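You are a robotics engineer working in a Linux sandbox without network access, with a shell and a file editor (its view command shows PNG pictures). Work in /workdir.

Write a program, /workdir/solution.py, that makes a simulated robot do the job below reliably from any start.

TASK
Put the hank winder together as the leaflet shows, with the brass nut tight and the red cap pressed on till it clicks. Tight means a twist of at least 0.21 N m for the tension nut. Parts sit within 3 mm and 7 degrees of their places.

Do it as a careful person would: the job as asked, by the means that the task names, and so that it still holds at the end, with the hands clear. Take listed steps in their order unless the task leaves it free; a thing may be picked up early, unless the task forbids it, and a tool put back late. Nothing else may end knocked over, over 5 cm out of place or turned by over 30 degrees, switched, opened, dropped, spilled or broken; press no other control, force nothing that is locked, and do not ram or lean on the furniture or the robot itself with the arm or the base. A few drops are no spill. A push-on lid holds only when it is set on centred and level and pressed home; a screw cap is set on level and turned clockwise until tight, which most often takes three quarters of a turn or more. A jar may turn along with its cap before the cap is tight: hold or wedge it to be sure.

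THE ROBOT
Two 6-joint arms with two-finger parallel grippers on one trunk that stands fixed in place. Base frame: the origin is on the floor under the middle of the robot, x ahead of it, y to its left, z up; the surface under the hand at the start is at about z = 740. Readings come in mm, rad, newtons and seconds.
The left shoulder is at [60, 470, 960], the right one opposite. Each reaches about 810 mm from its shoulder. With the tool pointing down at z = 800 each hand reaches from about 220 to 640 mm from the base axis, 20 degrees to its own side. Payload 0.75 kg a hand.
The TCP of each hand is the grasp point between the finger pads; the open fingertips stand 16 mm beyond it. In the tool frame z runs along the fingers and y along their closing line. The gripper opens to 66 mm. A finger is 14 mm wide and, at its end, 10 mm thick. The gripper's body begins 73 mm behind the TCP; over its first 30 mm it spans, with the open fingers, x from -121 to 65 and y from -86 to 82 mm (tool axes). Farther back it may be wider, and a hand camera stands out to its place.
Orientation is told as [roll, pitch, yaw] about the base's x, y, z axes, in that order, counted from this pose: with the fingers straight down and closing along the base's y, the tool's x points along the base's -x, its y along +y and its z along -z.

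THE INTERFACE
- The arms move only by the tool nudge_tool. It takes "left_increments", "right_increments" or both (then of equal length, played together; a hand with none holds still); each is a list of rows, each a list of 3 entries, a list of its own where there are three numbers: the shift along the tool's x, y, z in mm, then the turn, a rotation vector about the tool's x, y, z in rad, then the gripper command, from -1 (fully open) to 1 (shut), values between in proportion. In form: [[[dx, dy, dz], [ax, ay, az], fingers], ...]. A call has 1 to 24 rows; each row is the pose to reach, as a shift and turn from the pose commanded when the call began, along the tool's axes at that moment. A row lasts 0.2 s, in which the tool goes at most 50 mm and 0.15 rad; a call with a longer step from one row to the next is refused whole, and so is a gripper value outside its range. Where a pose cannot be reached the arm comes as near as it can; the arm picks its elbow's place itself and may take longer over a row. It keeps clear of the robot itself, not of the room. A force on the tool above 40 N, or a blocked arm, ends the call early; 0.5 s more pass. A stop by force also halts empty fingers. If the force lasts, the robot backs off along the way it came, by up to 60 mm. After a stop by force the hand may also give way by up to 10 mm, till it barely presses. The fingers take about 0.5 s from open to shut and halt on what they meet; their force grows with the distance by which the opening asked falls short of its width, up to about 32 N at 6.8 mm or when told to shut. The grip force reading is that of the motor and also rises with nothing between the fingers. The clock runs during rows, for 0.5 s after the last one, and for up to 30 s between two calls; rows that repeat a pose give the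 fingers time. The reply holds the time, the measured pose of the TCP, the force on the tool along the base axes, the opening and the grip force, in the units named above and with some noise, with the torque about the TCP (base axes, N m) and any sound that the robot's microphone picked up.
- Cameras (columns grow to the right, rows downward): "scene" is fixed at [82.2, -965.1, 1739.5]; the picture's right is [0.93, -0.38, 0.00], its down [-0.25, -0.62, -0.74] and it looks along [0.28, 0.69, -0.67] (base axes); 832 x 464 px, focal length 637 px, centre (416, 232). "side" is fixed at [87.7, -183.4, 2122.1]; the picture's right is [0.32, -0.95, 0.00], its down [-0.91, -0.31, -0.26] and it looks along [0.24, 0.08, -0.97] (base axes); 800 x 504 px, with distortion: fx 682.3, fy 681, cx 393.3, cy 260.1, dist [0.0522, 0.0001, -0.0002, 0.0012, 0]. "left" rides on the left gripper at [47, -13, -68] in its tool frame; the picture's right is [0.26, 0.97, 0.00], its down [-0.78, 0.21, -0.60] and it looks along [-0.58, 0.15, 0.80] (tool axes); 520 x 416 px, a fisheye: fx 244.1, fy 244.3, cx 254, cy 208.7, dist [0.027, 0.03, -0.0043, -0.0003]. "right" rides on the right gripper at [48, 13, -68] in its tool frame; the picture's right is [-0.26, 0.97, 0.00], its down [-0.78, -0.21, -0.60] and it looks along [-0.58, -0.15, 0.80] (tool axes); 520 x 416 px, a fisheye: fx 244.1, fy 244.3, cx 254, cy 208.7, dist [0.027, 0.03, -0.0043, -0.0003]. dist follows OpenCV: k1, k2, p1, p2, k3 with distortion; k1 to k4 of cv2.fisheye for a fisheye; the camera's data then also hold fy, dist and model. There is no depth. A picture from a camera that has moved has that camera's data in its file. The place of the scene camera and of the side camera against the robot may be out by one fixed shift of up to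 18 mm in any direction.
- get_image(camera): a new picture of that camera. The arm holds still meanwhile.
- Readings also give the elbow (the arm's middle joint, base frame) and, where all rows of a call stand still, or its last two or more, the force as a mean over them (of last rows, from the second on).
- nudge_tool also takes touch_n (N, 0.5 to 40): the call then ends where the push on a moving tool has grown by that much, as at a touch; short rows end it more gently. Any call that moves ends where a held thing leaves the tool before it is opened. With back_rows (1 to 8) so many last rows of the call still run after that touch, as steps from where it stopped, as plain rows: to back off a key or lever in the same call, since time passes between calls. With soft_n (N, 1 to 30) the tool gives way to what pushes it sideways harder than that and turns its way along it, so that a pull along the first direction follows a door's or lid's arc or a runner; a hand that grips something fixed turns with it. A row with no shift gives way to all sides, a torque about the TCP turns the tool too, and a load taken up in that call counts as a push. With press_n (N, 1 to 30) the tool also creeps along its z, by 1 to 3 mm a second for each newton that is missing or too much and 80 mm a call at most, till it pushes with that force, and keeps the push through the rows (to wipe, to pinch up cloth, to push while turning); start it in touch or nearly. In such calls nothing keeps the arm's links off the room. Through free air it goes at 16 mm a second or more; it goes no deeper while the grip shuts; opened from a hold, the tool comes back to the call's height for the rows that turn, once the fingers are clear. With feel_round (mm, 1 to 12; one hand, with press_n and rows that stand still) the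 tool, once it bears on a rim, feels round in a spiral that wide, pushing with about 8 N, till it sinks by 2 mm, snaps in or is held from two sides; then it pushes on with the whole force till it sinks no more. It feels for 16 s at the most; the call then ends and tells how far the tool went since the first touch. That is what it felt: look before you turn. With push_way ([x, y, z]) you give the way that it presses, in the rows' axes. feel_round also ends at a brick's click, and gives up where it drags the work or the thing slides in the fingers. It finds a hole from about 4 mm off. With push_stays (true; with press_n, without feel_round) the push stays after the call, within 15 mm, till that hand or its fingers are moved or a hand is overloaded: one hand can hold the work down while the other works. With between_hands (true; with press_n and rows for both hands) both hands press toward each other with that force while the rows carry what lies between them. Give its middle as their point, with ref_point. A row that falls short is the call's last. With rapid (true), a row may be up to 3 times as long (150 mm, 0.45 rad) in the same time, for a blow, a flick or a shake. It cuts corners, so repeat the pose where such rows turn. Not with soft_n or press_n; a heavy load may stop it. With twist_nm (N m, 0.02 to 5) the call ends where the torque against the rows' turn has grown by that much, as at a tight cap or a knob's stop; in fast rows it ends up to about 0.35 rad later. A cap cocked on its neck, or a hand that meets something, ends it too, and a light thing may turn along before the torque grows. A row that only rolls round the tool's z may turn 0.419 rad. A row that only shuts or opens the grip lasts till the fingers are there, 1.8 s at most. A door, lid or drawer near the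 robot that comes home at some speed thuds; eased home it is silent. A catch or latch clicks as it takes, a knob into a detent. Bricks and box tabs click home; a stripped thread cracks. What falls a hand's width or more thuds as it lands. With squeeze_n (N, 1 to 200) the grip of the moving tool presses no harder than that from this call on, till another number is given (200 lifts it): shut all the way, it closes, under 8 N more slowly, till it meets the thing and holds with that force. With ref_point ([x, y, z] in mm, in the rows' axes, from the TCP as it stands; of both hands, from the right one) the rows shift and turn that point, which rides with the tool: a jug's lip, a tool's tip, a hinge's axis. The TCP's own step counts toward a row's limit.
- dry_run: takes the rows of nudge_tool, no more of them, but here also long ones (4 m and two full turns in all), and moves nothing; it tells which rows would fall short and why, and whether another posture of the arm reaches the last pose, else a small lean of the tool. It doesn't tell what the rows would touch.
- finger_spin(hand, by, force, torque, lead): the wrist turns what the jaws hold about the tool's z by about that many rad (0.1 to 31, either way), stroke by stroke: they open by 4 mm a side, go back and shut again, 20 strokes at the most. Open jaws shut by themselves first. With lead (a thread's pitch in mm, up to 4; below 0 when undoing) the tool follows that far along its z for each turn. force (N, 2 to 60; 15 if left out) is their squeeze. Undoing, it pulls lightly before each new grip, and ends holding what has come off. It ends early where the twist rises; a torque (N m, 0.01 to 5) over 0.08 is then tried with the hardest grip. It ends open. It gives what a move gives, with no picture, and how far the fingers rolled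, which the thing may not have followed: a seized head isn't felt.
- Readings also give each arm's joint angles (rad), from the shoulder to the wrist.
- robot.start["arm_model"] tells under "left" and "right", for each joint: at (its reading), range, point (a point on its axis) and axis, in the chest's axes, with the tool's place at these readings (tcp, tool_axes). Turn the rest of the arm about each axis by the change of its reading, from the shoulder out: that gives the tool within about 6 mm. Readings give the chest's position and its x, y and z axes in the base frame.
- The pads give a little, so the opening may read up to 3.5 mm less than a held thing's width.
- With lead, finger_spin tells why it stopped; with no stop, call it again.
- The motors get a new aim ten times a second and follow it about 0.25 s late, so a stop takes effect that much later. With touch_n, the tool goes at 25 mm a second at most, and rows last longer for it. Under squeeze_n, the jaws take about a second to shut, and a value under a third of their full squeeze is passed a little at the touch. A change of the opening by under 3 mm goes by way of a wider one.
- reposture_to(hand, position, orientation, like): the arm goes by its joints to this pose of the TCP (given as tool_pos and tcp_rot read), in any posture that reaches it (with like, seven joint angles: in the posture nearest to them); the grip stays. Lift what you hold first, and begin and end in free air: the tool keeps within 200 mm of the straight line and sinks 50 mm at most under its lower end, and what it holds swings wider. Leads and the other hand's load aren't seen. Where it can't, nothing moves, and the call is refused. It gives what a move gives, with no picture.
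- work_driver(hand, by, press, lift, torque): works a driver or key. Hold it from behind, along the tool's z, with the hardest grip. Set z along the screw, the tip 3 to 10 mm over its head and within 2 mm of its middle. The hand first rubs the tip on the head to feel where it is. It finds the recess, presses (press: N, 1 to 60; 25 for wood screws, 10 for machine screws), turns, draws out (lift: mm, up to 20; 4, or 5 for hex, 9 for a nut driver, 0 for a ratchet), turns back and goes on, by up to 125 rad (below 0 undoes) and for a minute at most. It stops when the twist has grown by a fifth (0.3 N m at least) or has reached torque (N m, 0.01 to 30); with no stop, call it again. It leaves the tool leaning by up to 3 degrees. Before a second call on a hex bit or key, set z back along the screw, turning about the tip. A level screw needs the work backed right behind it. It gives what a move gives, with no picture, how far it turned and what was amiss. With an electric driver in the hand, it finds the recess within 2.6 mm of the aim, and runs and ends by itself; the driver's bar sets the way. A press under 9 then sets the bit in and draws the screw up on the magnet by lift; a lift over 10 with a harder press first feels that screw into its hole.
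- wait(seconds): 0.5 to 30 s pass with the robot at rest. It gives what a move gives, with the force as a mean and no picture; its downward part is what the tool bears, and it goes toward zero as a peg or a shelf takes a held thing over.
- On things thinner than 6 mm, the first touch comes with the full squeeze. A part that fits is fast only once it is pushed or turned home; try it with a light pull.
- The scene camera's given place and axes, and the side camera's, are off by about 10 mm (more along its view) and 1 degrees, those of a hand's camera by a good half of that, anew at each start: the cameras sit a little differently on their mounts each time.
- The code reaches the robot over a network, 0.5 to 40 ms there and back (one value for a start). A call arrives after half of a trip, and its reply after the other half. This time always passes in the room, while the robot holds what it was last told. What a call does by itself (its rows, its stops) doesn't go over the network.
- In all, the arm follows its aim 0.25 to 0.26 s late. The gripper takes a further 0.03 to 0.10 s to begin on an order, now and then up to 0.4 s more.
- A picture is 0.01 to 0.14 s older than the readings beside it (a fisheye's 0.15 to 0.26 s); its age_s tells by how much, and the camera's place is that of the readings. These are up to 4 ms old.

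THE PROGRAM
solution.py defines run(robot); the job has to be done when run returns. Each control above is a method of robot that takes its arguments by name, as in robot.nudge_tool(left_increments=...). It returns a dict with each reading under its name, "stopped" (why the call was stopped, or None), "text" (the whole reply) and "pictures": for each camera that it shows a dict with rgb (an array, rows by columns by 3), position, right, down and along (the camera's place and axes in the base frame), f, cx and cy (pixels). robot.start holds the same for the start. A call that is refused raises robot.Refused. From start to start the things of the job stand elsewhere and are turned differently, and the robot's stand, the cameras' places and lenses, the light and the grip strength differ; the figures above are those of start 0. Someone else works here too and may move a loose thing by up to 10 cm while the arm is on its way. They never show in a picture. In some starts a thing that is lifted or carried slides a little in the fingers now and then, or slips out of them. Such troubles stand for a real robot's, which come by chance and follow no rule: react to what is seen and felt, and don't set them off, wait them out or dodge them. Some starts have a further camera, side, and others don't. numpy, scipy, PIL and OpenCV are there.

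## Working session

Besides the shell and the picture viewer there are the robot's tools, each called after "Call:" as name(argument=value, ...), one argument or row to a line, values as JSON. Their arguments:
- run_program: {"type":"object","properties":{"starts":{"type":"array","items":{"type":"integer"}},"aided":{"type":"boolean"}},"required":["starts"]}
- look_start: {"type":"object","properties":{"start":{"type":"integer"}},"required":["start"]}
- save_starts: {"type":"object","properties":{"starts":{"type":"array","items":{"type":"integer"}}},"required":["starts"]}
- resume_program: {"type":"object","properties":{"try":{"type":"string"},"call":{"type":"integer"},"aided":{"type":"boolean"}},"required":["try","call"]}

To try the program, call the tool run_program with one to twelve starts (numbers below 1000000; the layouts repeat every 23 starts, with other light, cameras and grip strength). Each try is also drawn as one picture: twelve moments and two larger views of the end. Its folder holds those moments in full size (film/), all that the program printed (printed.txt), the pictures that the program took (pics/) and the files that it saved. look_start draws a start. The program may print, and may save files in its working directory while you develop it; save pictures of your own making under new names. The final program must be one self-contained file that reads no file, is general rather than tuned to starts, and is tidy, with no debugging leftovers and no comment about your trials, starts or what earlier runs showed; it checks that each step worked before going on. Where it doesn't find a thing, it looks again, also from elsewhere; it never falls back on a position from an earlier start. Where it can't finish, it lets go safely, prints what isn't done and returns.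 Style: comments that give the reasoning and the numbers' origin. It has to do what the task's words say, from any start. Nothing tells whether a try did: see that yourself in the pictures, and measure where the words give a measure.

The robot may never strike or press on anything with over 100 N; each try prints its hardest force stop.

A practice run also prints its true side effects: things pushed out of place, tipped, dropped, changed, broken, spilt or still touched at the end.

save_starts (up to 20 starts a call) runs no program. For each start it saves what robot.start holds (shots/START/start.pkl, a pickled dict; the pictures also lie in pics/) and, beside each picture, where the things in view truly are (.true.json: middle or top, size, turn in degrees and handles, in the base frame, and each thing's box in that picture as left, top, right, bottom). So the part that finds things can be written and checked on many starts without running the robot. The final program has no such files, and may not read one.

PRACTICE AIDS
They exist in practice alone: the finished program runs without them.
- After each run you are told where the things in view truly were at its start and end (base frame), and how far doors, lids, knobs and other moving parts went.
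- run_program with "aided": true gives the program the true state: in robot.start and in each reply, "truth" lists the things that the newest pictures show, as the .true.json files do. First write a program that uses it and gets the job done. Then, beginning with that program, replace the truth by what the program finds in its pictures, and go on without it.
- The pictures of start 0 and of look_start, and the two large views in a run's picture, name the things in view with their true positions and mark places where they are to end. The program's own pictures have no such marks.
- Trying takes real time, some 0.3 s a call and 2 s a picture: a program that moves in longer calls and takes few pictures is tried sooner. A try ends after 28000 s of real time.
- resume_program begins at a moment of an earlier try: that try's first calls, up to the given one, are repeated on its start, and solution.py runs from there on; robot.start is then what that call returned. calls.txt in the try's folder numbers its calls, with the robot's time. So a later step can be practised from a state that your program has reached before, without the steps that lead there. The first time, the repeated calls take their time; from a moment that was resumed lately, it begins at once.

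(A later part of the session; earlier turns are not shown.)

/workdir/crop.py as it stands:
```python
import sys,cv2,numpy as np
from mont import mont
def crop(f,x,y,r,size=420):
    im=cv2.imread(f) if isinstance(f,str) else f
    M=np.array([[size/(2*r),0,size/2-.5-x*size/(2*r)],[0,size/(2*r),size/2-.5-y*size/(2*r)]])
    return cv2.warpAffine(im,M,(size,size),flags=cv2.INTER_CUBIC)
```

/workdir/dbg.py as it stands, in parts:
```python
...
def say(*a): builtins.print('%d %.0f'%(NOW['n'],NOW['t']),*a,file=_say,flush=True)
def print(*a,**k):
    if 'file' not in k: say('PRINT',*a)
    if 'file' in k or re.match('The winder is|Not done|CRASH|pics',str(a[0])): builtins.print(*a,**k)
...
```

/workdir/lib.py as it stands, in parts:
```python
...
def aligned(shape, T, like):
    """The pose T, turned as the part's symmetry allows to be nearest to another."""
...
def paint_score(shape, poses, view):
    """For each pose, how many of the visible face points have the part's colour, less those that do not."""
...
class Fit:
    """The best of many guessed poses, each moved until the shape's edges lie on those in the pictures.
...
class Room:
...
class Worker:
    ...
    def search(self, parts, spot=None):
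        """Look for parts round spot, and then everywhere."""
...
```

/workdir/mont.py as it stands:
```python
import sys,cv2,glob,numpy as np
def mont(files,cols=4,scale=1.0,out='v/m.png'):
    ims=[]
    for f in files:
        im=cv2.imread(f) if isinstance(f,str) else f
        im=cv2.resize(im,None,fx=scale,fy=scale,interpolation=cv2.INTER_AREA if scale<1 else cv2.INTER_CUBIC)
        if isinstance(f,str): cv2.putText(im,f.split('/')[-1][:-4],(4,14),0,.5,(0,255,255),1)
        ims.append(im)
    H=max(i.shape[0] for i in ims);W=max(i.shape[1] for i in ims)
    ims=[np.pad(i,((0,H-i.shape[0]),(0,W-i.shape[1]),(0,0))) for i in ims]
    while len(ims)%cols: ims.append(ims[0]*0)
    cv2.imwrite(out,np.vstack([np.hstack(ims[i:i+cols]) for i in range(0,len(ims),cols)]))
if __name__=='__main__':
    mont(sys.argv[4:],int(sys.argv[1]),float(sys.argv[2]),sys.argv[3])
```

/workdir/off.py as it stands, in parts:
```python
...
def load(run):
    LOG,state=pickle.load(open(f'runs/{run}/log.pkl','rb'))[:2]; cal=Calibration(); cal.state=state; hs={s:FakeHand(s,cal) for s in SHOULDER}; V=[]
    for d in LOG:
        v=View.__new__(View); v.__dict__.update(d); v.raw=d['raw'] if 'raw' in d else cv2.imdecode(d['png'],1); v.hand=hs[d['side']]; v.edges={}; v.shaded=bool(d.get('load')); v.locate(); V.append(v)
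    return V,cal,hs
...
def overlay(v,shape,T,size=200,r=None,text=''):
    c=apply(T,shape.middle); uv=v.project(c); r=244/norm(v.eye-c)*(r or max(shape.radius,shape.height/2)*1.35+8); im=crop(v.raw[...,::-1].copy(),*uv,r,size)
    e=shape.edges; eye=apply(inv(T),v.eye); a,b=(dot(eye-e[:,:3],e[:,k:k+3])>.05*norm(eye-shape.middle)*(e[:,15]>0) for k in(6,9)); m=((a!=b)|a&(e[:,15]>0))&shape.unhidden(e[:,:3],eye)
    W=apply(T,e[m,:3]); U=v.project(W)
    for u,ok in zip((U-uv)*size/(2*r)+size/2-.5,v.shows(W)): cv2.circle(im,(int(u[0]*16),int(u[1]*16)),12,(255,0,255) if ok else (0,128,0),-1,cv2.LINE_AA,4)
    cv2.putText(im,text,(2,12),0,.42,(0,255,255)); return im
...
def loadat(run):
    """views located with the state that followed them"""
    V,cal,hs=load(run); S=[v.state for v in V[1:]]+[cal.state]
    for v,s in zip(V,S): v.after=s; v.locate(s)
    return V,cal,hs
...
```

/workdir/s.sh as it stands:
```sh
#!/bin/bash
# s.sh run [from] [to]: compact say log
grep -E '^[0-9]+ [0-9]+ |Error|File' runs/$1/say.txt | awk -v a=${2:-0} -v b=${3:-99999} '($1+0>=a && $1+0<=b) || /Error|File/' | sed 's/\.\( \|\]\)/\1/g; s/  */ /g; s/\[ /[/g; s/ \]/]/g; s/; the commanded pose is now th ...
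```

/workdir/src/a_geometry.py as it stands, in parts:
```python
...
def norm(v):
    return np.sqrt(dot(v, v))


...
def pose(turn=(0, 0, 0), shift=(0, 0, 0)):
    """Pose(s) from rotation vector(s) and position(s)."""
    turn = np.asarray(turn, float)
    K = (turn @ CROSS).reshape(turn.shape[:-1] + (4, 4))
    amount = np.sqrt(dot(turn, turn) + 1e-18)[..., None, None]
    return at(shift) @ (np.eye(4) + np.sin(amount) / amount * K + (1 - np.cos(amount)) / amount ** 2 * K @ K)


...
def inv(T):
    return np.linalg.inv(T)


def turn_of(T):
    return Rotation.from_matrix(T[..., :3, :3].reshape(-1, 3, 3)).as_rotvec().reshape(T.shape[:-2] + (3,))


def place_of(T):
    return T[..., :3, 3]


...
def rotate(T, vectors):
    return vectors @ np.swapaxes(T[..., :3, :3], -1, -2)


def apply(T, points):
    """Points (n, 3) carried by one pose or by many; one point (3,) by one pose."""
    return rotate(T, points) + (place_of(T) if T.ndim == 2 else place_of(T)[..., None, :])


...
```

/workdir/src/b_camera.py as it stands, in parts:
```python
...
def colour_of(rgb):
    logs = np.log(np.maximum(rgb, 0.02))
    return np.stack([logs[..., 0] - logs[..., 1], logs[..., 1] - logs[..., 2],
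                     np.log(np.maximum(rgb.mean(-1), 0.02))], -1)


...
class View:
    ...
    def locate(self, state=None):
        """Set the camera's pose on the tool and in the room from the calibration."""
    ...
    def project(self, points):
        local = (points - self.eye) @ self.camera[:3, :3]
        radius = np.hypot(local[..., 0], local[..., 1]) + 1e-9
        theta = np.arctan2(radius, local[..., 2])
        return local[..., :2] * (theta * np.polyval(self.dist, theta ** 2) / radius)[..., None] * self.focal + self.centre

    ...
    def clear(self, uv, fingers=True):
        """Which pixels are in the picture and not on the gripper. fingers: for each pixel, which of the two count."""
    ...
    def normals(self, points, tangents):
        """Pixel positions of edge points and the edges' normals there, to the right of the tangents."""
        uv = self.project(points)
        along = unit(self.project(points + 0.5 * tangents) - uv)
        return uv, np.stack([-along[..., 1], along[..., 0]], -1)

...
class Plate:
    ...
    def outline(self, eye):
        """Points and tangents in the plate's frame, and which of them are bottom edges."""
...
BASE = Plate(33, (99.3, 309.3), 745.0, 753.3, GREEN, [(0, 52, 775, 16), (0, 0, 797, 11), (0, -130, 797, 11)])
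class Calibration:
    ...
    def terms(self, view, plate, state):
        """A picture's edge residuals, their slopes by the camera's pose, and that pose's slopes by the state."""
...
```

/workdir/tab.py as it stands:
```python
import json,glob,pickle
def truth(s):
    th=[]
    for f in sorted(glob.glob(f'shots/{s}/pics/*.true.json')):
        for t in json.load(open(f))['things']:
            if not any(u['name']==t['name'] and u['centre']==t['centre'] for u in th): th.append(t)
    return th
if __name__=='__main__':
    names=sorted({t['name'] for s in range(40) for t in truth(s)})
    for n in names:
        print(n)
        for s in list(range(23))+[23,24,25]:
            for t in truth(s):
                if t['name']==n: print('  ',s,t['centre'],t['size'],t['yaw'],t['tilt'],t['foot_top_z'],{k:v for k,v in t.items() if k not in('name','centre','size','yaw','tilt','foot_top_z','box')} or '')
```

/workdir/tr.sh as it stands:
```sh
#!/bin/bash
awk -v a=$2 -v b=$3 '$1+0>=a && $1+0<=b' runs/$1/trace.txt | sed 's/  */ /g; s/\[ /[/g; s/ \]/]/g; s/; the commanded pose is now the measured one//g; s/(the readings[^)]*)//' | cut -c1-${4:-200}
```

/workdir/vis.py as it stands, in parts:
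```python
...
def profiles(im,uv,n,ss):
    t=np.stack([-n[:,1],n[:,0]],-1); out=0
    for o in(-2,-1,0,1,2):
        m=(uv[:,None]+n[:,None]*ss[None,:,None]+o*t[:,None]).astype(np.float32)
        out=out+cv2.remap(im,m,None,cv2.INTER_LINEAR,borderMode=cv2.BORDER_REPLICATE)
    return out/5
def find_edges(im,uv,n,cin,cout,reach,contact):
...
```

```bash
cd /workdir && ./s.sh 017_start0 560 904 130 | grep -v -E ' miss | took '
```

```text
560 1063 lower enter 2.5 from [-0.2 0.3 14.1] to [0.1 -0.3 -0.8] F 7
560 1063 enter True calls 12 fr [1.2 1.1 1 1.5 0.8 0.9]
561 1064 lower insert 3 from [0 0 2.8] to [0.3 -0.1 2.4] F 13
562 1065 ! r heard: snap
563 1066 press 2 True [-0 -0.2 1.3]
567 1071 SEEN red cap 71 
570 1081 MOVE 72 peg [312.7 180.1 773.7] tilt 0 l lean -0 z 23 cost 2.0 relay tilt 0
582 1103 inhand 73 [-0.6 0.4 -1.7] tilt -0.5 
588 1111 lower set_down 2.5 from [-0.4 -1 17.1] to [1.4 -1.1 9.5] F 8
595 1129 MOVE 75 peg [341.2 -3.2 784.5] tilt 1 r lean -0 z 23 cost 0.0 final
609 1153 inhand 76 [-3 -0.1 -0.5] tilt 0.2 
609 1153 arm -0.0 [-0.2 -0.3 -0]
618 1164 ! r heard: pop
619 1165 ! r heard: snap
620 1166 lower enter 2.5 from [-0.7 0.4 12.2] to [1.2 0.2 4.9] F 13
632 1178 lower enter 2.5 from [0.8 -0.9 12.3] to [1.9 0.6 4.9] F 11
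643 1189 lower enter 2.5 from [0.2 -0.9 10.8] to [1.2 0.2 5.8] F 9
654 1200 lower enter 2.5 from [-0.3 -0.1 14.1] to [2.2 -0.1 4.8] F 12
662 1208 lower enter 2.5 from [0.2 -0 13.1] to [0.4 -0.4 5.8] F 9
673 1220 lower enter 2.5 from [0.1 -0.1 14.7] to [1.7 1 5] F 8
682 1229 lower enter 2.5 from [0.1 0.2 12.6] to [1.3 0.2 5.7] F 8
682 1229 enter False calls 73 fr [0.9 1 0.7 1.8 0.6 1]
685 1232 inhand 77 [2.9 0.6 -0.6] tilt 3.7 
685 1232 arm -4.9 [-0.4 -0.8 -0]
693 1242 lower enter 2.5 from [0.3 0 14.4] to [-0.5 0.3 5.8] F 10
703 1252 lower enter 2.5 from [-0 0.3 15.3] to [1.9 0.4 4.6] F 8
715 1264 lower enter 2.5 from [-1.1 -0.4 11.7] to [2.5 0.4 5] F 12
716 1266 ! r heard: pop
728 1277 lower enter 2.5 from [-0.6 -0.4 13.7] to [1.8 0.9 4.8] F 12
737 1287 lower enter 2.5 from [-0.1 0.2 13.3] to [1.5 0.4 6.1] F 9
750 1300 lower enter 2.5 from [1 1.1 13.8] to [2.9 0.7 5] F 12
759 1309 lower enter 2.5 from [0 0.3 12.1] to [1.8 -0 5.8] F 9
771 1321 lower enter 2.5 from [-0.9 -0.7 12] to [2.9 1 4.5] F 9
784 1334 lower enter 2.5 from [-0.4 -0.5 13.4] to [2.7 0.7 4.5] F 10
796 1346 lower enter 2.5 from [0.9 -0 11.7] to [1.5 0.7 4.2] F 10
796 1346 enter False calls 111 fr [0.5 1.2 0.9 0.9 0.7 0.6]
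799 1350 inhand 78 [5.5 -0.5 -1] tilt 8.1 
799 1350 arm -13.1 [-0.4 -0.4 0]
801 1354 inhand 79 [-0 0.1 -0.7] tilt -0.2 
801 1354 arm -12.9 [-0.6 -0.4 -0]
813 1368 lower enter 2.5 from [2.3 1 13.9] to [-0.8 -0.3 -0.3] F 2
813 1368 enter True calls 12 fr [0.9 1.1 1 1.1 1 0.7]
815 1370 lower insert 3 from [0 0 4.7] to [0.6 0.2 1.8] F 5
816 1370 inhand 80 [-0.1 0 0.8] tilt 0.7 err [-0.4 -0.3 1.1]
816 1370 held 80 [-0.4 -0.3 1.1] 
820 1377 arm -12.5 [-0.7 -0.4 -0]
820 1377 SEEN peg 81 
827 1391 lower press_with_fingertips 3 from [-0.5 -0.2 7.7] to [-1.2 -0.1 -0.1] F 5
829 1393 ! r heard: snap
830 1394 press 3 True [-0.8 -0 -0.5]
832 1397 FINGERTIPS True
835 1404 MOVE 82 peg [576.1 -227.8 773.7] tilt 0 r lean -0 z 23 cost 0.1 final
848 1430 inhand 83 [-1.4 -1.1 -2.1] tilt -0.5 
848 1430 arm -12.3 [-0.4 -0.2 -0]
860 1444 lower enter 2.5 from [-0.5 0.2 12.7] to [1.2 0 0.6] F 5
860 1444 enter True calls 12 fr [0.8 1.2 0.7 1.3 0.6 1]
862 1446 lower insert 3 from [0 0 5.6] to [0.7 -0.1 -0.5] F 5
863 1446 inhand 84 [-0.2 -0.2 0] tilt 0.3 err [1.3 -0.4 -0.5]
863 1446 held 84 [1.3 -0.4 -0.5] 
867 1454 arm -12.3 [-0.4 -0.2 -0]
867 1454 SEEN peg 85 
872 1464 arm -12.3 [-0.4 -0.2 -0]
872 1464 SEEN line guide 86 
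872 1464 SEEN red cap 86 
872 1464 arm -12.3 [-0.4 -0.2 -0]
872 1464 SEEN peg 86 
872 1464 arm -12.3 [-0.4 -0.2 -0]
872 1464 SEEN peg 86 
882 1485 STRAIGHTENED
886 1492 arm -11.5 [-0.3 0.1 0]
886 1492 SEEN line guide 88 
886 1492 SEEN red cap 88 
886 1492 arm -11.5 [-0.2 0.2 0]
886 1492 SEEN peg 88 
886 1492 arm -11.5 [-0.2 0.2 0]
886 1492 SEEN peg 88 
898 1519 STRAIGHTENED
902 1527 arm -1.1 [0.2 0.5 0]
902 1527 SEEN line guide 90 
902 1527 SEEN red cap 90 
902 1527 arm -1.1 [0.2 0.5 0]
902 1527 SEEN peg 90 
902 1527 arm -1.1 [0.2 0.5 0]
902 1527 SEEN peg 90 
902 1527 PRINT The winder is put together.
904 1536 PRINT pics 92 cpu 162 mem 299 fitted 10
```

```bash
cd /workdir && cat t10.py; python t10.py 017_start0:73,76,77,78,79,80,83,84; ./s.sh 017_start16 620 760 130 | grep -v -E ' miss | took '; ./s.sh 017_start9 820 880 130 | grep -v -E ' miss | took '
```

```text
from off import *
import sys
# t10.py run:view ... : overlay of the in-hand fit
ims=[]
cache={}
for a in sys.argv[1:]:
    run,ns=a.split(':'); 
    if run not in cache: cache[run]=loadat(run)
    V,cal,hs=cache[run]
    for n in map(int,ns.split(',')):
        v=V[n]; shape=SH[v.load[0]]
        T=v.tool@(v.seen if getattr(v,'seen',None) is not None else v.load[2])
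        ims.append(overlay(v,shape,T,300,text=f'{run[4:]} {n}'))
mont(ims,4)
626 1123 lower set_down 2.5 from [0.3 0 19.7] to [0.4 -1.4 11.7] F 11
635 1142 MOVE 75 red cap [406.5 -41.8 761.2] tilt 2 r lean -0 z 8 cost 0.0 final
647 1161 base 76 True [3.2 -5.2 -0.1]
647 1161 inhand 76 [0.5 0.4 -0.6] tilt -0.7 
657 1172 lower enter 2.5 from [0.9 -0.5 15.2] to [1.9 0.6 11.8] F 12
666 1182 lower enter 2.5 from [0.3 -0.2 12.2] to [0.8 -0.4 11.9] F 13
673 1189 lower enter 2.5 from [0.3 -0 12.1] to [1.9 0.1 12.1] F 14
683 1199 lower enter 2.5 from [-1.2 -0.1 14] to [1.5 0.6 11.9] F 9
692 1208 lower enter 2.5 from [1.4 0.3 12] to [1.5 0.2 12] F 9
702 1218 lower enter 2.5 from [0.3 0.8 13.9] to [0.8 -0.6 12.1] F 7
712 1228 lower enter 2.5 from [-1.1 0.1 13.1] to [1.2 0.5 12] F 9
712 1228 enter False calls 65 fr [1.4 1 0.6 1.1 1.1 0.8]
715 1232 base 77 True [-3.4 0.1 0.1]
715 1232 inhand 77 [0.5 -0.2 -0.4] tilt -0.0 
721 1238 lower enter 2.5 from [0.3 0 15.3] to [0.8 -0.8 12.3] F 13
734 1251 lower enter 2.5 from [0.1 -0.2 12.7] to [0.2 1 1.6] F 4
734 1251 enter True calls 19 fr [1.5 1.2 0.6 0.8 0.9 1]
736 1253 lower insert 3 from [0 0 5.2] to [0.3 0.1 4.9] F 10
738 1255 ! r heard: snap
739 1256 press 3 True [0.1 0.5 4]
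743 1260 base 78 True [0 3.8 0.1]
745 1266 SEEN red cap 78 +2
749 1280 MOVE 80 peg [400.9 248.9 773.6] tilt 0 l lean -15 z 23 cost 2.2 relay tilt 0
826 1550 inhand 100 [-0.6 1 2.1] tilt -0.1 
826 1550 arm 0.1 [-0.1 0.1 0]
836 1562 lower enter 2.5 from [-0.1 -0.5 9.7] to [0.3 0.9 3.1] F 5
848 1574 ! r heard: pop
849 1575 lower enter 2.5 from [-0.1 -1.2 13.8] to [1.8 2 5.5] F 8
860 1587 lower enter 2.5 from [-0.6 -1.6 9.1] to [0.5 0.7 -0.5] F 5
860 1587 enter True calls 34 fr [0.9 1.3 1.2 1.7 0.6 0.5]
862 1589 lower insert 3 from [0 0 4.5] to [2.4 0.7 -0.6] F 5
863 1589 inhand 101 [0.6 -0 0.2] tilt 1.3 err [0.2 0.9 -0.8]
863 1589 held 101 [0.2 0.9 -0.8] 
867 1596 arm 0.1 [0.1 0.1 -0]
867 1596 SEEN peg 102 
874 1608 lower press_with_fingertips 3 from [0.3 -0.3 5.8] to [0.6 0.2 0.9] F 6
877 1611 ! r heard: snap
878 1612 press 4 True [1 0.5 0.7]
880 1616 FINGERTIPS True
```

View /workdir/v/m.png

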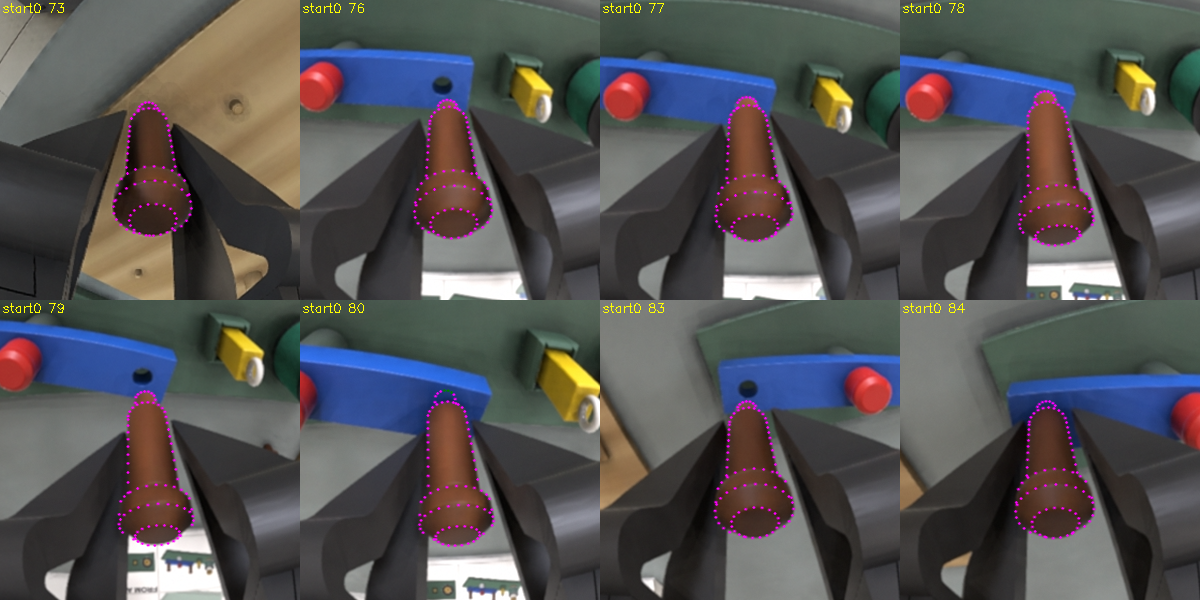

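```bash
cd /workdir && cat > st2.py <<'E'
import glob,re,sys,collections
S=collections.defaultdict(list)
for f in sorted(sum((glob.glob(f'runs/{r}_start*/say.txt') for r in sys.argv[1:]),[])):
    name=None;taps=0
    for l in open(f):
        m=re.match(r'\d+ \d+ MOVE \d+ (.*?) \[',l)
        if m: name=m[1];taps=0
        if 'lower enter' in l: taps+=1
        if 'enter True' in l: S[name].append(taps); taps=0
        m=re.match(r'(\d+) \d+ base (\d+) (\w+) \[(.*)\]',l)
        if m and (m[3]=='False' or max(abs(float(x)) for x in m[4].split()[:2])>2): print(f.split('/')[1],name,l.strip())
for k,v in S.items(): print(k,sorted(collections.Counter(v).items()))
E
python st2.py 017; cat > t25.py <<'E'
from off import *
import sys
# t25.py run:views base outline before (yellow) and after (magenta)
ims=[]
for a in sys.argv[1:]:
    run,ns=a.split(':'); V,cal,hs=loadat(run)
    for n in map(int,ns.split(',')):
        v=V[n]; im=cv2.resize(v.raw[...,::-1],None,fx=1.25,fy=1.25)
        for st,col in((v.state,(0,255,255)),(v.after,(255,0,255))):
            v.locate(st); T=BASE.pose(st); p,t,near=BASE.outline(apply(inv(T),v.eye)); uv=v.project(apply(T,p))
            for u in uv[v.clear(uv)]: cv2.circle(im,(int(u[0]*1.25),int(u[1]*1.25)),1,col,-1)
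        cv2.putText(im,f'{run[4:]} {n}',(2,14),0,.5,(0,255,255)); ims.append(im)
mont(ims,2)
E
python t25.py 017_start16:76,77,78,79
```

```text
017_start12 nut 417 857 base 52 True [ 0.7  2.3 -0.3]
017_start16 red cap 647 1161 base 76 True [ 3.2 -5.2 -0.1]
017_start16 red cap 715 1232 base 77 True [-3.4  0.1  0.1]
017_start16 red cap 743 1260 base 78 True [0.  3.8 0.1]
017_start18 winding arm 659 1310 base 114 True [-2.7 -0.  -0.1]
017_start18 winding arm 676 1330 base 115 True [2.5 0.  0.1]
cork washer [(1, 12)]
spool [(1, 10), (2, 1), (3, 1)]
cone [(1, 12)]
nut [(1, 8), (2, 1), (3, 3)]
line guide [(1, 11), (2, 1)]
bush [(1, 10), (2, 1)]
winding arm [(1, 7), (2, 5)]
red cap [(1, 9), (2, 1), (9, 1)]
peg [(1, 24), (3, 1), (18, 1)]
```

View /workdir/v/m.png

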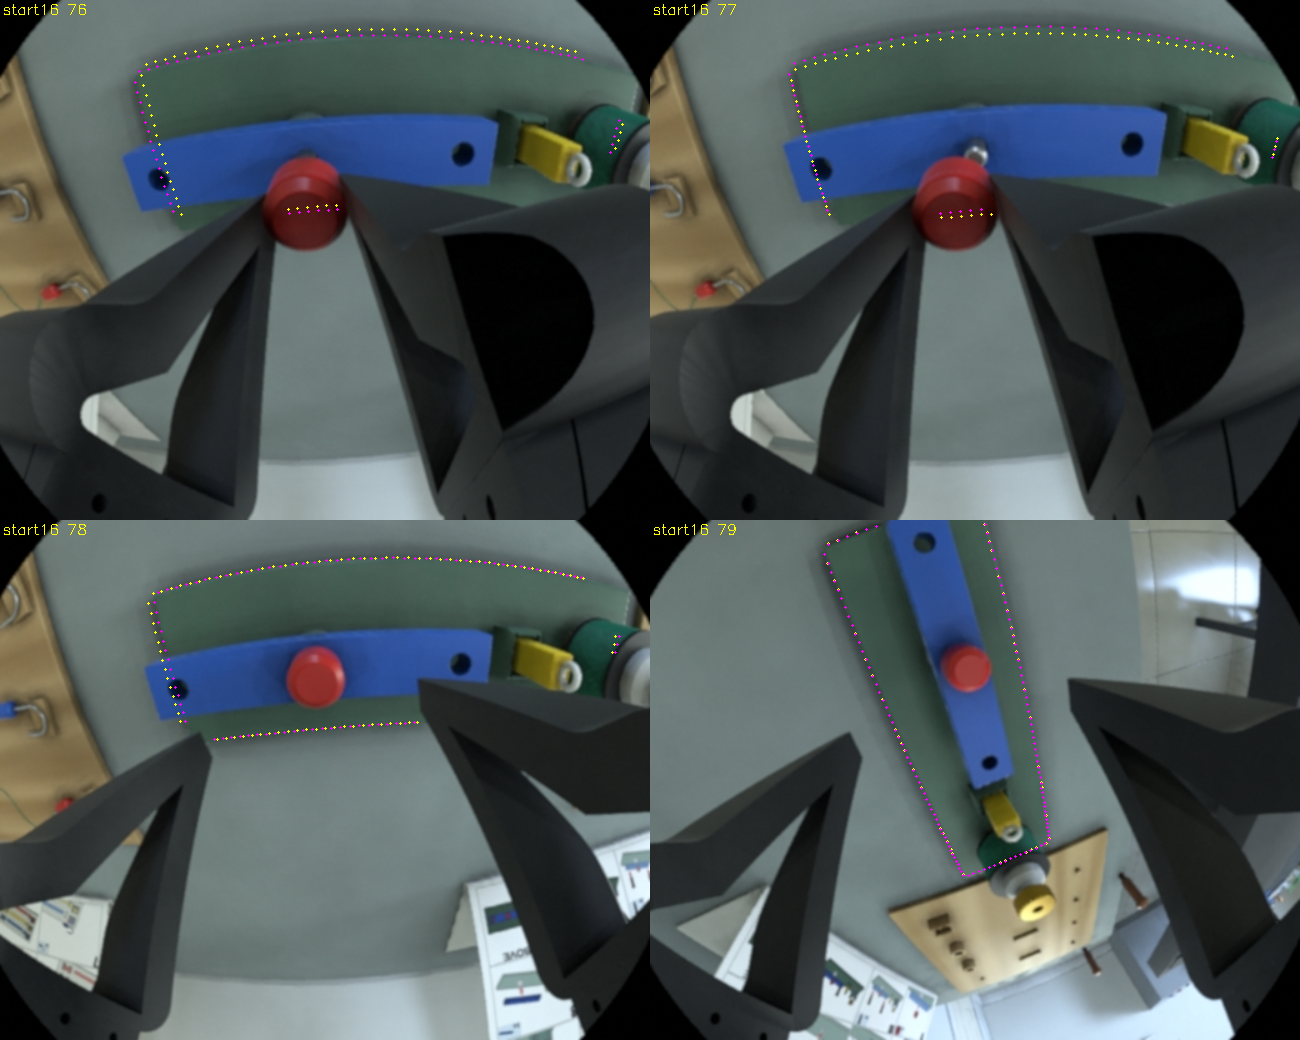

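```bash
cd /workdir && cat > t26.py <<'E'
from off import *
import sys
ims=[]
for a in sys.argv[1:]:
    run,ns=a.split(':'); V,cal,hs=loadat(run)
    for n in map(int,ns.split(',')):
        v=V[n]; st=V[int(ns.split(',')[0])].state; v.locate(st)
        for reach in (16,4):
            e=BASE.find_edges(v,st,reach)
            if e is None: print(n,reach,None); continue
            v.edges={BASE:e}; r=cal.terms(v,BASE,st)[0]; print(n,reach,len(r),'end',r[abs(e[0][:,1])>153].round(1),'side',r[abs(e[0][:,1])<153].round(1))
        T=BASE.pose(st); p,t,near=BASE.outline(apply(inv(T),v.eye)); uv,nn=v.normals(apply(T,p),rotate(T,t)); ok=v.clear(uv)&near&(abs(p[:,1])<100)
        if ok.any():
            k=np.nonzero(ok)[0]; k=k[len(k)//2]; c=colour_of(v.profiles(uv[k:k+1],nn[k:k+1],np.arange(-12,8.1,1.),2))[0]; print(c.T.round(2))
        im=crop(v.raw[...,::-1].copy(),*v.project(apply(T,np.array([-50*np.sign(-apply(inv(T),v.eye)[0]*-1)*1.,-140,745]))),50,500); ims.append(im)
mont(ims,3)
E
python t26.py 017_start16:76,77,78
```

```text
76 16 50 end [-3.2 -3.7 -3.6 -3.7 -3.5 -3.4 -3.8 -4.1] side [2.7 2.8 2.7 2.8 2.7 2.8 2.7 2.8 2.6 2.7 2.7 2.6 2.6 2.7 2.5 2.7 2.6 2.7 2.6 2.5 2.5 2.6 2.7 2.4 2.7 2.4 2.7 2.7 2.7 2.6 2.4 2.4 2.5 2.4 2.5 2.4 2.3 2.4 2.4 2.7 2.5 2.5]
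76 4 50 end [-3.1 -3.2 -3.2 -3.2 -3.2 -3.2 -3.3 -3.5] side [2.7 2.8 2.7 2.8 2.7 2.8 2.7 2.8 2.6 2.7 2.7 2.6 2.6 2.7 2.5 2.7 2.6 2.7 2.6 2.5 2.5 2.6 2.7 2.4 2.7 2.4 2.7 2.7 2.7 2.6 2.4 2.4 2.5 2.4 2.5 2.4 2.3 2.4 2.4 2.7 2.5 2.5]
77 16 48 end [-0.9 -0.9 -0.9 -1.  -0.8 -0.9 -1.1 -1.2] side [-0.  -0.4 -0.3 -0.3 -0.3 -0.2 -0.2 -0.2 -0.4 -0.3 -0.2 -0.3 -0.1 -0.1 -0.2 -0.3 -0.4 -0.3 -0.4 -0.3 -0.3 -0.5 -0.3 -0.5 -0.5 -0.3 -0.5 -0.4 -0.3 -0.4 -0.3 -0.4 -0.1
 -0.3 -0.1 -0.3 -0.1 -0.2 -0.3 -0.2]
77 4 48 end [-0.9 -0.9 -0.9 -1.  -0.8 -0.9 -1.1 -1.2] side [-0.  -0.4 -0.3 -0.3 -0.3 -0.2 -0.2 -0.2 -0.4 -0.3 -0.2 -0.3 -0.1 -0.1 -0.2 -0.3 -0.4 -0.3 -0.4 -0.3 -0.3 -0.5 -0.3 -0.5 -0.5 -0.3 -0.5 -0.4 -0.3 -0.4 -0.3 -0.4 -0.1
 -0.3 -0.1 -0.3 -0.1 -0.2 -0.3 -0.2]
78 16 74 end [-0.8 -1.  -0.8 -0.8 -1.  -1.  -0.6] side [-0.2 -0.4 -0.  -0.2 -0.1 -0.2 -0.4 -0.1 -0.1 -0.1 -0.2 -0.5 -0.4 -0.5 -0.2 -0.3 -0.5 -0.2 -0.4 -0.5 -0.6 -0.3 -0.3  0.  -0.1 -0.2 -0.2 -0.1 -0.1 -0.1 -0.1 -0.1 -0.3
 -0.3 -0.2 -0.2 -0.3 -0.2 -0.2 -0.3 -0.1 -0.2 -0.3 -0.3 -0.4 -0.2 -0.3 -0.4 -0.3 -0.1 -0.3 -0.2 -0.3 -0.3  0.  -0.3 -0.2 -0.1 -0.3 -0.3 -0.3 -0.4 -0.1 -0.1 -0.3 -0.1
 -0.1]
78 4 74 end [-0.8 -1.  -0.8 -0.8 -1.  -1.  -0.6] side [-0.2 -0.4 -0.  -0.2 -0.1 -0.2 -0.4 -0.1 -0.1 -0.1 -0.2 -0.5 -0.4 -0.5 -0.2 -0.3 -0.5 -0.2 -0.4 -0.5 -0.6 -0.3 -0.3  0.  -0.1 -0.2 -0.2 -0.1 -0.1 -0.1 -0.1 -0.1 -0.3
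 -0.3 -0.2 -0.2 -0.3 -0.2 -0.2 -0.3 -0.1 -0.2 -0.3 -0.3 -0.4 -0.2 -0.3 -0.4 -0.3 -0.1 -0.3 -0.2 -0.3 -0.3  0.  -0.3 -0.2 -0.1 -0.3 -0.3 -0.3 -0.4 -0.1 -0.1 -0.3 -0.1
 -0.1]
```

View /workdir/v/m.png

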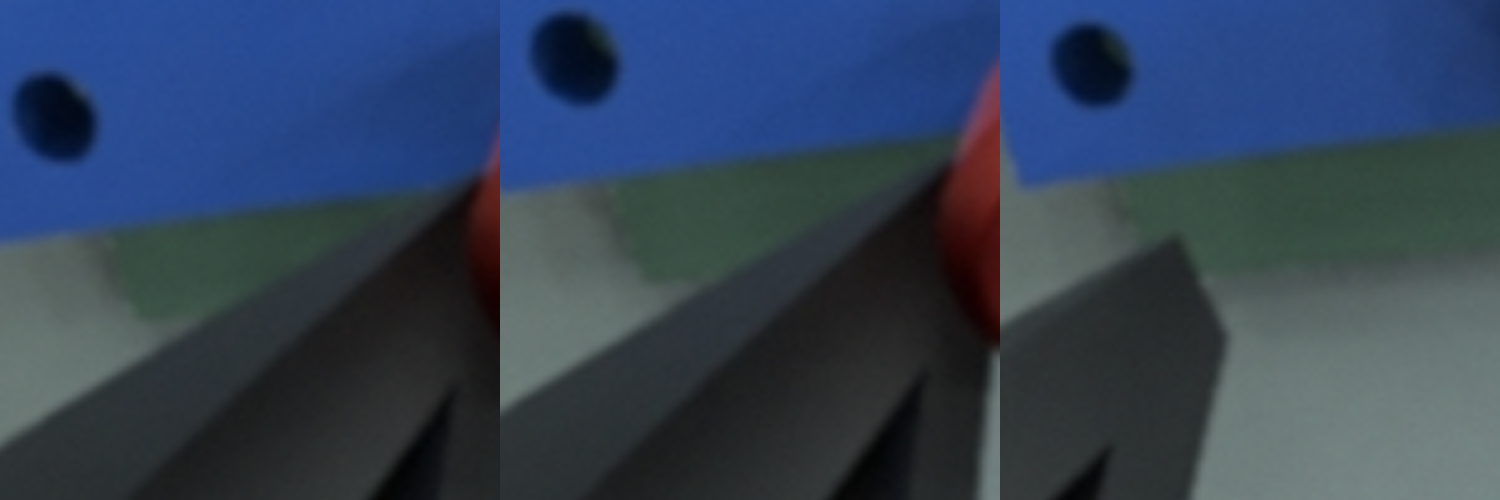

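```bash
cd /workdir && ./tr.sh 017_start16 640 650 150; sed -n 644,649p runs/017_start16/calls.txt | cut -c1-200; python - <<'E'
from off import *
import glob
for run in ['017_start16']:
    V,cal,hs=loadat(run)
    for n in range(70,80): print(n,V[n].side,place_of(V[n].read_mount))
E
./tr.sh 017_start18 656 660 150
```

```text
640 1149.9 r 2 [409.9 -39.7 773.6] F [-4. -6.5 3.5] w 35.7 q [0.91 0.95 1.01 -0.07 1.19 0.09] 
641 1150.9 r 2 [409.9 -40.7 771.4] F [-5.1 -6.5 4.7] w 35.7 q [0.91 0.95 1.01 -0.08 1.19 0.09] 
642 1151.8 r 2 [409.7 -40.9 768.3] F [-7.8 -8.5 5.7] w 35.7 q [0.91 0.96 1.01 -0.07 1.19 0.09] 
643 1152.9 r 3 {'squeeze_n': 200} [409.8 -40.7 768.4] F [-0.4 -1. 7.] w 20.6 q [0.91 0.96 1.01 -0.07 1.19 0.09] 
644 1155.1 r 8 [410.6 -40.9 800.3] F [-1.2 0. -8.5] w 20.6 q [0.91 0.91 1. -0.07 1.25 0.09] 
645 1160.5 r 24 [512.8 -377.3 849.] F [-9.7 -0.5 1.7] w 20.6 q [0.21 0.52 1.54 -0.03 1.09 -0.02] 
646 1161.2 r 1 [516. -378.5 855.8] F [10.6 1.7 -4.6] w 20.6 q [0.21 0.5 1.54 -0.04 1.08 -0.02] 
648 1163.6 r 6 [516.1 -385. 841.5] F [-17. -2.6 0.8] w 20.6 q [0.2 0.54 1.54 -0.04 1.09 -0.03] 
649 1164.5 r 2 [517.4 -382.8 834.4] F [-12.3 -3.2 2.9] w 20.6 q [0.2 0.56 1.53 -0.04 1.07 -0.03] 
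650 1165.5 r 2 [520.3 -382.9 834.] F [-3.4 0.6 3.7] w 20.6 q [0.2 0.56 1.53 -0.04 1.06 -0.03] 
644 1155.1 s nudge_tool
645 1160.5 s nudge_tool
646 1161.2 s nudge_tool
647 1161.2 s get_image
648 1163.6 s nudge_tool
649 1164.5 s nudge_tool
70 right [ 47.53  12.24 -68.49]
71 right [ 47.09  12.63 -68.16]
72 left [ 45.31 -11.26 -64.78]
73 left [ 45.37 -11.17 -64.83]
74 left [ 45.38 -11.33 -64.61]
75 right [ 47.47  12.32 -67.94]
76 right [ 47.16  12.65 -68.33]
77 right [ 47.43  12.21 -67.98]
78 right [ 47.45  12.44 -68.35]
79 right [ 47.68  12.44 -68.21]
656 1303.8 r 7 [460.8 -326.8 813.3] F [-2.8 -0.5 -12.] w 27.7 q [0.37 0.5 1.72 -0.07 0.98 -1.15] 
657 1309.3 r 24 [462.1 -333.6 884.3] F [17.7 3.5 -3.8] w 27.7 q [0.15 0.32 1.81 0.46 1. -1.67] 
658 1310.0 r 1 [459.6 -333. 878.7] F [1.9 -0.7 5.2] w 27.7 q [0.15 0.33 1.82 0.46 0.99 -1.67] 
660 1313.9 r 5 [459. -332.7 868.8] F [2.1 -0.6 5.7] w 27.7 q [0.15 0.34 1.83 0.46 0.96 -1.69] 
```

```bash
cd /workdir && for s in 13 10 16; do echo == $s; ./s.sh 017_start$s | grep -E ' arm -?[0-9]|STRAIGHT|MOVE.*(peg|arm|cap)| miss' | tail -32 | awk '{k=$3$4; if(k!=p) print; p=k}' | cut -c1-100; done; ./tr.sh 017_start0 873 898 130
```

```text
== 13
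616 1216 MOVE 93 red cap [366.9 27.2 758.7] tilt 0 r lean -5 z 8 cost 0.1 final
622 1225 miss [0.3 -0.8 0.5]
653 1277 MOVE 97 peg [645.7 116.8 773.7] tilt 0 l lean 35 z 23 cost 3.1 relay tilt 0
662 1291 miss [0.7 0.1 0.3]
683 1340 MOVE 100 peg [343 -2.3 782.5] tilt 0 r lean -0 z 23 cost 0.0 final
691 1352 miss [0.7 0.4 1.4]
696 1362 arm 0.0 [-0.6 -1.2 0.1]
714 1385 arm -2.0 [0.1 -0.7 0]
717 1396 MOVE 104 peg [651.1 167.5 774.7] tilt 1 l lean -25 z 23 cost 2.5 relay tilt 0
725 1409 miss [-0.5 -0.6 -0.6]
744 1445 MOVE 107 peg [406.1 -42 784.7] tilt 1 r lean -0 z 23 cost 0.0 final
752 1458 miss [-1.6 -0.9 -0.6]
757 1469 arm -2.0 [-0.2 -0.7 0]
789 1513 miss [0.4 -0 1.1]
797 1526 STRAIGHTENED
802 1534 arm 1.8 [-0 0.5 0]
809 1549 miss [-0.3 -0.9 -0.6]
818 1563 STRAIGHTENED
823 1571 arm 3.1 [0.2 0.4 -0]
830 1586 miss [-0.3 -0.3 -0.1]
839 1601 STRAIGHTENED
844 1609 arm 0.8 [0.2 -0 0.1]
== 10
134 338 miss [0.6 -0.4 -0.3]
172 410 miss [-1.4 -0.3 -1.5]
208 467 miss [1.2 -0.5 1.4]
243 520 miss [-0.3 -0.2 -0.1]
336 691 miss [-1.1 -0.6 -3.3]
369 742 miss [0.2 1.4 0.3]
401 800 MOVE 56 winding arm [557.1 -136.5 754.2] tilt 13 r lean 10 z 11 cost 2.2 final
407 810 miss [-1.7 0.1 -3.6]
420 836 MOVE 60 winding arm [556.2 -135.6 753.6] tilt 14 r lean 15 z 11 cost 2.6 final
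426 845 miss [-0.2 -0.1 -0.2]
459 895 SEEN winding arm 63 
459 895 arm -1.0 [-0 0.2 0]
463 908 MOVE 64 red cap [564.1 240.6 749.6] tilt 0 l lean -0 z 8 cost 2.0 relay tilt 0
470 918 miss [1 -0.5 1.3]
490 956 MOVE 67 red cap [312 28.3 758.7] tilt 0 r lean -0 z 8 cost 0.0 final
497 966 miss [-0.2 0.3 0.6]
522 1003 MOVE 70 peg [306 -30.2 782.6] tilt 0 r lean -0 z 23 cost 0.0 final
530 1016 miss [0.8 0.6 -0.5]
535 1026 arm -0.9 [-0.5 -0.4 0.1]
555 1048 arm -2.8 [0.3 -0.1 -0]
558 1059 MOVE 74 peg [453.3 43.5 782.7] tilt 0 r lean 20 z 23 cost 2.0 final
566 1072 miss [-0 -0.3 -0.6]
572 1089 arm -2.8 [0.1 0.2 -0]
591 1113 arm -3.3 [0.2 0.4 0]
595 1122 arm -3.2 [0.2 0.3 0]
603 1137 miss [-0.3 0.2 -1.7]
612 1150 STRAIGHTENED
616 1157 arm 0.6 [0.1 0.5 0.1]
== 16
285 568 miss [0.4 1.5 -0.1]
428 792 miss [-1.1 -1.5 -1.3]
456 846 miss [-0.7 -0.9 0.7]
501 915 miss [2.3 1.6 1.4]
534 974 MOVE 64 winding arm [575.1 -0.6 757.6] tilt 0 l lean -35 z 9 cost 4.4 relay tilt 0
539 982 miss [1.9 -0.2 0.9]
560 1026 MOVE 67 winding arm [361.5 -219.7 750.3] tilt 1 r lean -0 z 7 cost 0.1 final
565 1033 miss [0.3 0.3 0.8]
604 1084 SEEN winding arm 70 
604 1084 arm -0.2 [0.5 0.4 0.1]
608 1096 MOVE 72 red cap [486.6 202.9 758.9] tilt 0 l lean -15 z 8 cost 2.2 relay tilt 0
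614 1106 miss [-1.4 -0.7 -2.2]
635 1142 MOVE 75 red cap [406.5 -41.8 761.2] tilt 2 r lean -0 z 8 cost 0.0 final
642 1152 miss [-0 -0.9 -1.2]
749 1280 MOVE 80 peg [400.9 248.9 773.6] tilt 0 l lean -15 z 23 cost 2.2 relay tilt 0
759 1297 miss [-0 1.1 -2.5]
776 1333 MOVE 83 peg [392.8 -41.2 782.6] tilt 0 r lean -0 z 23 cost 0.0 final
786 1347 miss [-0.1 -0.3 0.6]
791 1356 arm 0.2 [0.1 -0.6 0]
809 1379 arm -2.0 [0.3 0 -0]
813 1390 MOVE 88 peg [341.9 6.7 773.5] tilt 0 r lean -0 z 23 cost 0.3 final
823 1406 miss [-0.5 0.5 -2.4]
828 1417 arm -1.8 [-0 -0.1 -0]
849 1447 arm -6.3 [0.3 -0.1 0]
859 1474 miss [1.6 -0.2 0.9]
868 1487 STRAIGHTENED
872 1494 arm 1.0 [0.1 0.6 0]
873 1469.8 r 20 [460.4 -464.4 879.7] F [17.9 2.8 -2.8] w 65.7 q [0.13 0.31 1.79 -0.26 1.1 -1.24] 
874 1472.9 r 13 [456.2 -465.4 817.9] F [3.3 -0.2 5.2] w 65.7 q [0.13 0.43 1.86 -0.29 0.94 -1.18] 
875 1473.9 r 2 [457.7 -466.1 818.] F [0.6 -0.7 5.1] w 65.7 q [0.13 0.43 1.86 -0.3 0.93 -1.17] 
876 1475.6 r 6 [456.5 -465.8 807.6] F [1. -0.5 4.7] w 65.7 q [0.13 0.45 1.86 -0.31 0.91 -1.16] 
877 1476.5 r 2 [457.6 -466.1 805.1] F [5.3 1. 4.9] w 65.7 q [0.13 0.46 1.86 -0.31 0.9 -1.16] 
878 1477.5 r 2 [457.3 -465.7 804.] F [-0.9 -1.3 4.9] w 65.7 q [0.13 0.46 1.87 -0.31 0.9 -1.16] 
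879 1478.4 r 2 [457.6 -465.4 802.3] F [0.2 -1.4 6.3] w 65.7 q [0.13 0.46 1.87 -0.31 0.89 -1.15] 
880 1479.7 r 3 {'squeeze_n': 12} [457.3 -465.3 801.1] F [3.6 0.8 4.3] w 48.5 q [0.13 0.46 1.87 -0.31 0.89 -1.15] 
881 1481.0 r 3 [456.2 -465.9 801.] F [-7.6 -0.5 3.4] w 65.4 q [0.13 0.46 1.87 -0.31 0.9 -1.15] 
882 1484.6 r 15 [457.7 -463.7 878.6] F [5. 1. -7.5] w 65.4 q [0.13 0.31 1.81 -0.26 1.09 -1.24] 
883 1487.0 r 9 [458.7 -376.4 929.9] F [3.2 0.2 -7.4] w 65.4 q [0.22 0.25 1.68 0.03 1.23 -1.29] 
885 1492.4 r 23 [475. -345.7 922.9] F [-19.1 -7.8 -3.] w 65.4 q [0.35 0.47 1.39 -0.13 1.51 -2.69] 
887 1499.5 r 24 [460.6 -463.4 880.3] F [18.5 3.1 -3.] w 65.4 q [0.13 0.31 1.8 -0.26 1.09 -1.24] 
888 1500.2 r 1 [458.4 -464.4 874.8] F [2.3 -0.2 5.1] w 65.4 q [0.13 0.32 1.8 -0.27 1.09 -1.22] 
889 1503.1 r 12 [457.1 -464.9 819.9] F [4.3 0.5 6.2] w 65.4 q [0.13 0.43 1.85 -0.29 0.95 -1.18] 
890 1505.0 r 7 [457.9 -465.1 807.4] F [2.2 1.6 5.8] w 65.4 q [0.13 0.45 1.86 -0.3 0.91 -1.16] 
891 1506.0 r 2 [456.7 -465.5 804.9] F [-2.4 0. 4.] w 65.4 q [0.13 0.46 1.86 -0.31 0.91 -1.16] 
892 1506.9 r 2 [457.9 -465.6 803.4] F [1.7 0.7 5.5] w 65.4 q [0.13 0.46 1.86 -0.31 0.9 -1.16] 
893 1507.9 r 2 [456.7 -465.8 800.5] F [-4.9 -0.6 4.3] w 65.4 q [0.13 0.47 1.86 -0.3 0.9 -1.15] 
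894 1508.8 r 2 [458.3 -465.4 799.9] F [4.5 -0.1 4.4] w 65.4 q [0.13 0.47 1.86 -0.31 0.89 -1.15] 
895 1509.7 r 2 [457.8 -465.5 799.7] F [2. -0.3 1.2] w 65.4 q [0.13 0.47 1.86 -0.31 0.89 -1.16] 
896 1513.8 r 3 {'squeeze_n': 12} [457.1 -465.3 799.7] F [-1. -1.5 3.2] w 28.0 q [0.13 0.47 1.86 -0.31 0.89 -1.15] 
897 1515.2 r 3 [456.7 -465.2 799.5] F [1.8 0.7 4.4] w 65.8 q [0.13 0.47 1.86 -0.31 0.89 -1.16] 
898 1518.7 r 15 [455.7 -463.5 876.] F [-1.5 0.5 -10.2] w 65.8 q [0.13 0.31 1.81 -0.26 1.1 -1.23] 
```

```bash
cd /workdir && cat > t27.py <<'E'
from off import *
import glob,re,sys,os
# every "not where it was": how far had it really moved?
for f in sorted(sum((glob.glob(f'runs/{r}_start*/say.txt') for r in sys.argv[1:]),[])):
    run=f.split('/')[1]
    if not os.path.exists(f'runs/{run}/log.pkl'): continue
    L=open(f).read().split('\n'); LOG=None
    for i,l in enumerate(L):
        if 'not where it was' in l:
            LOG=LOG or pickle.load(open(f'runs/{run}/log.pkl','rb'))[0]; names=l.split('was: ')[1].rstrip('.').split(', ')
            n=int(re.search(r'search (\d+)',L[i-1])[1]); R=Room(Calibration())
            for k,p in enumerate(R.parts):
                if p.shape.name in names:
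                    m=next((m for m in range(n-1,0,-1) if LOG[m]['parts'][k][0] is not None),None)
                    if m is None or n-m>25 or n>=len(LOG) or LOG[n]['parts'][k][0] is None or m==n-1: continue
                    a,b=LOG[m]['parts'][k][0],LOG[n]['parts'][k][0]; b=aligned(p.shape,b,a); d=apply(b,p.shape.middle)-apply(a,p.shape.middle)
                    print(run,k,p.shape.name,'view',m,'moved',d.round(0),'turn %.0f'%np.degrees(norm(turn_of(b@inv(a)))),'FALSE' if norm(d)<8 else '')
E
python t27.py 017
```

```text
017_start0 6 winding arm view 58 moved [ 4. -5. -4.] turn 16 FALSE
017_start10 1 spool view 29 moved [ 21. -43.  -0.] turn 0 
017_start11 0 cork washer view 36 moved [ 0.  0. -0.] turn 0 FALSE
017_start12 3 nut view 40 moved [-0.  0. -0.] turn 0 FALSE
017_start12 4 line guide view 59 moved [-1. -0.  0.] turn 6 FALSE
017_start12 4 line guide view 66 moved [-2.  1.  9.] turn 2 
017_start13 2 cone view 50 moved [57. 44. -0.] turn 0 
017_start15 4 line guide view 43 moved [3. 1. 0.] turn 2 FALSE
017_start16 4 line guide view 47 moved [-2.  1. -5.] turn 16 FALSE
017_start17 5 bush view 53 moved [ 0.  0. -0.] turn 0 FALSE
017_start17 5 bush view 57 moved [-0. -0. -0.] turn 0 FALSE
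017_start17 5 bush view 61 moved [0. 0. 0.] turn 0 FALSE
017_start17 5 bush view 65 moved [-0. -0. -0.] turn 0 FALSE
017_start2 1 spool view 23 moved [ 0. -1.  0.] turn 0 FALSE
017_start2 1 spool view 27 moved [-1.  0. -0.] turn 0 FALSE
017_start3 3 nut view 40 moved [58. 18.  0.] turn 0 
017_start9 1 spool view 26 moved [ 13. -51.  -0.] turn 0 
017_start9 5 bush view 67 moved [-0.  1. -0.] turn 0 FALSE
```

```bash
cd /workdir && cat > t28.py <<'E'
from off import *
import sys
# t28.py run:idx:view  the failed confirmation; pose as found afterwards
ims=[]
for a in sys.argv[1:]:
    run,idx,n=a.split(':'); V,cal,hs=loadat(run); idx=int(idx); n=int(n); shape=Room(cal).parts[idx].shape; v=V[n]; cal.state=v.after
    T=next(w.parts[idx][0] for w in V[n+1:] if w.parts[idx][0] is not None); T0=v.parts[idx][0]
    f=Fit(shape,[v],T[None],(1.5,1.2),(0.3,0.3,0.3,0.01,0.01,0.01)); f0=Fit(shape,[v],T0[None],(1.5,1.2),(0.3,0.3,0.3,0.01,0.01,0.01))
    print(a,'q %.2f s %.0f edges %.0f paint %.0f | before q %.2f s %.0f'%(f.quality,f.score,f.edges,paint_score(shape,f.pose[None],v)[0],f0.quality,f0.score))
    ims.append(overlay(v,shape,T,300,text=f'{run[4:]} {n}'))
mont(ims,4)
E
python t28.py 017_start11:0:36 017_start12:3:40 017_start12:4:59 017_start12:4:66 017_start15:4:43 017_start16:4:47 017_start17:5:53 017_start17:5:57 017_start2:1:23 017_start2:1:27 017_start9:5:67 017_start0:6:58
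```

```text
017_start11:0:36 q 0.14 s 1 edges 44 paint 16 | before q 0.13 s 2
017_start12:3:40 q 0.27 s 9 edges 37 paint 10 | before q 0.29 s 11
017_start12:4:59 q 0.23 s 4 edges 10 paint 6 | before q 0.21 s 3
017_start12:4:66 q 0.42 s 13 edges 10 paint 21 | before q 0.03 s 1
017_start15:4:43 q 0.53 s 15 edges 8 paint 24 | before q 0.03 s 6
017_start16:4:47 q 0.07 s -1 edges 10 paint -2 | before q 0.25 s 10
017_start17:5:53 q 0.17 s 0 edges 29 paint 3 | before q 0.16 s -0
017_start17:5:57 q 0.13 s -1 edges 28 paint 4 | before q 0.12 s -1
017_start2:1:23 q 0.15 s -4 edges 74 paint 9 | before q 0.15 s -7
017_start2:1:27 q 0.15 s -10 edges 71 paint -0 | before q 0.14 s -10
017_start9:5:67 q 0.13 s -4 edges 31 paint 0 | before q 0.16 s -2
017_start0:6:58 q 0.72 s 78 edges 121 paint 49 | before q 0.16 s 8
```

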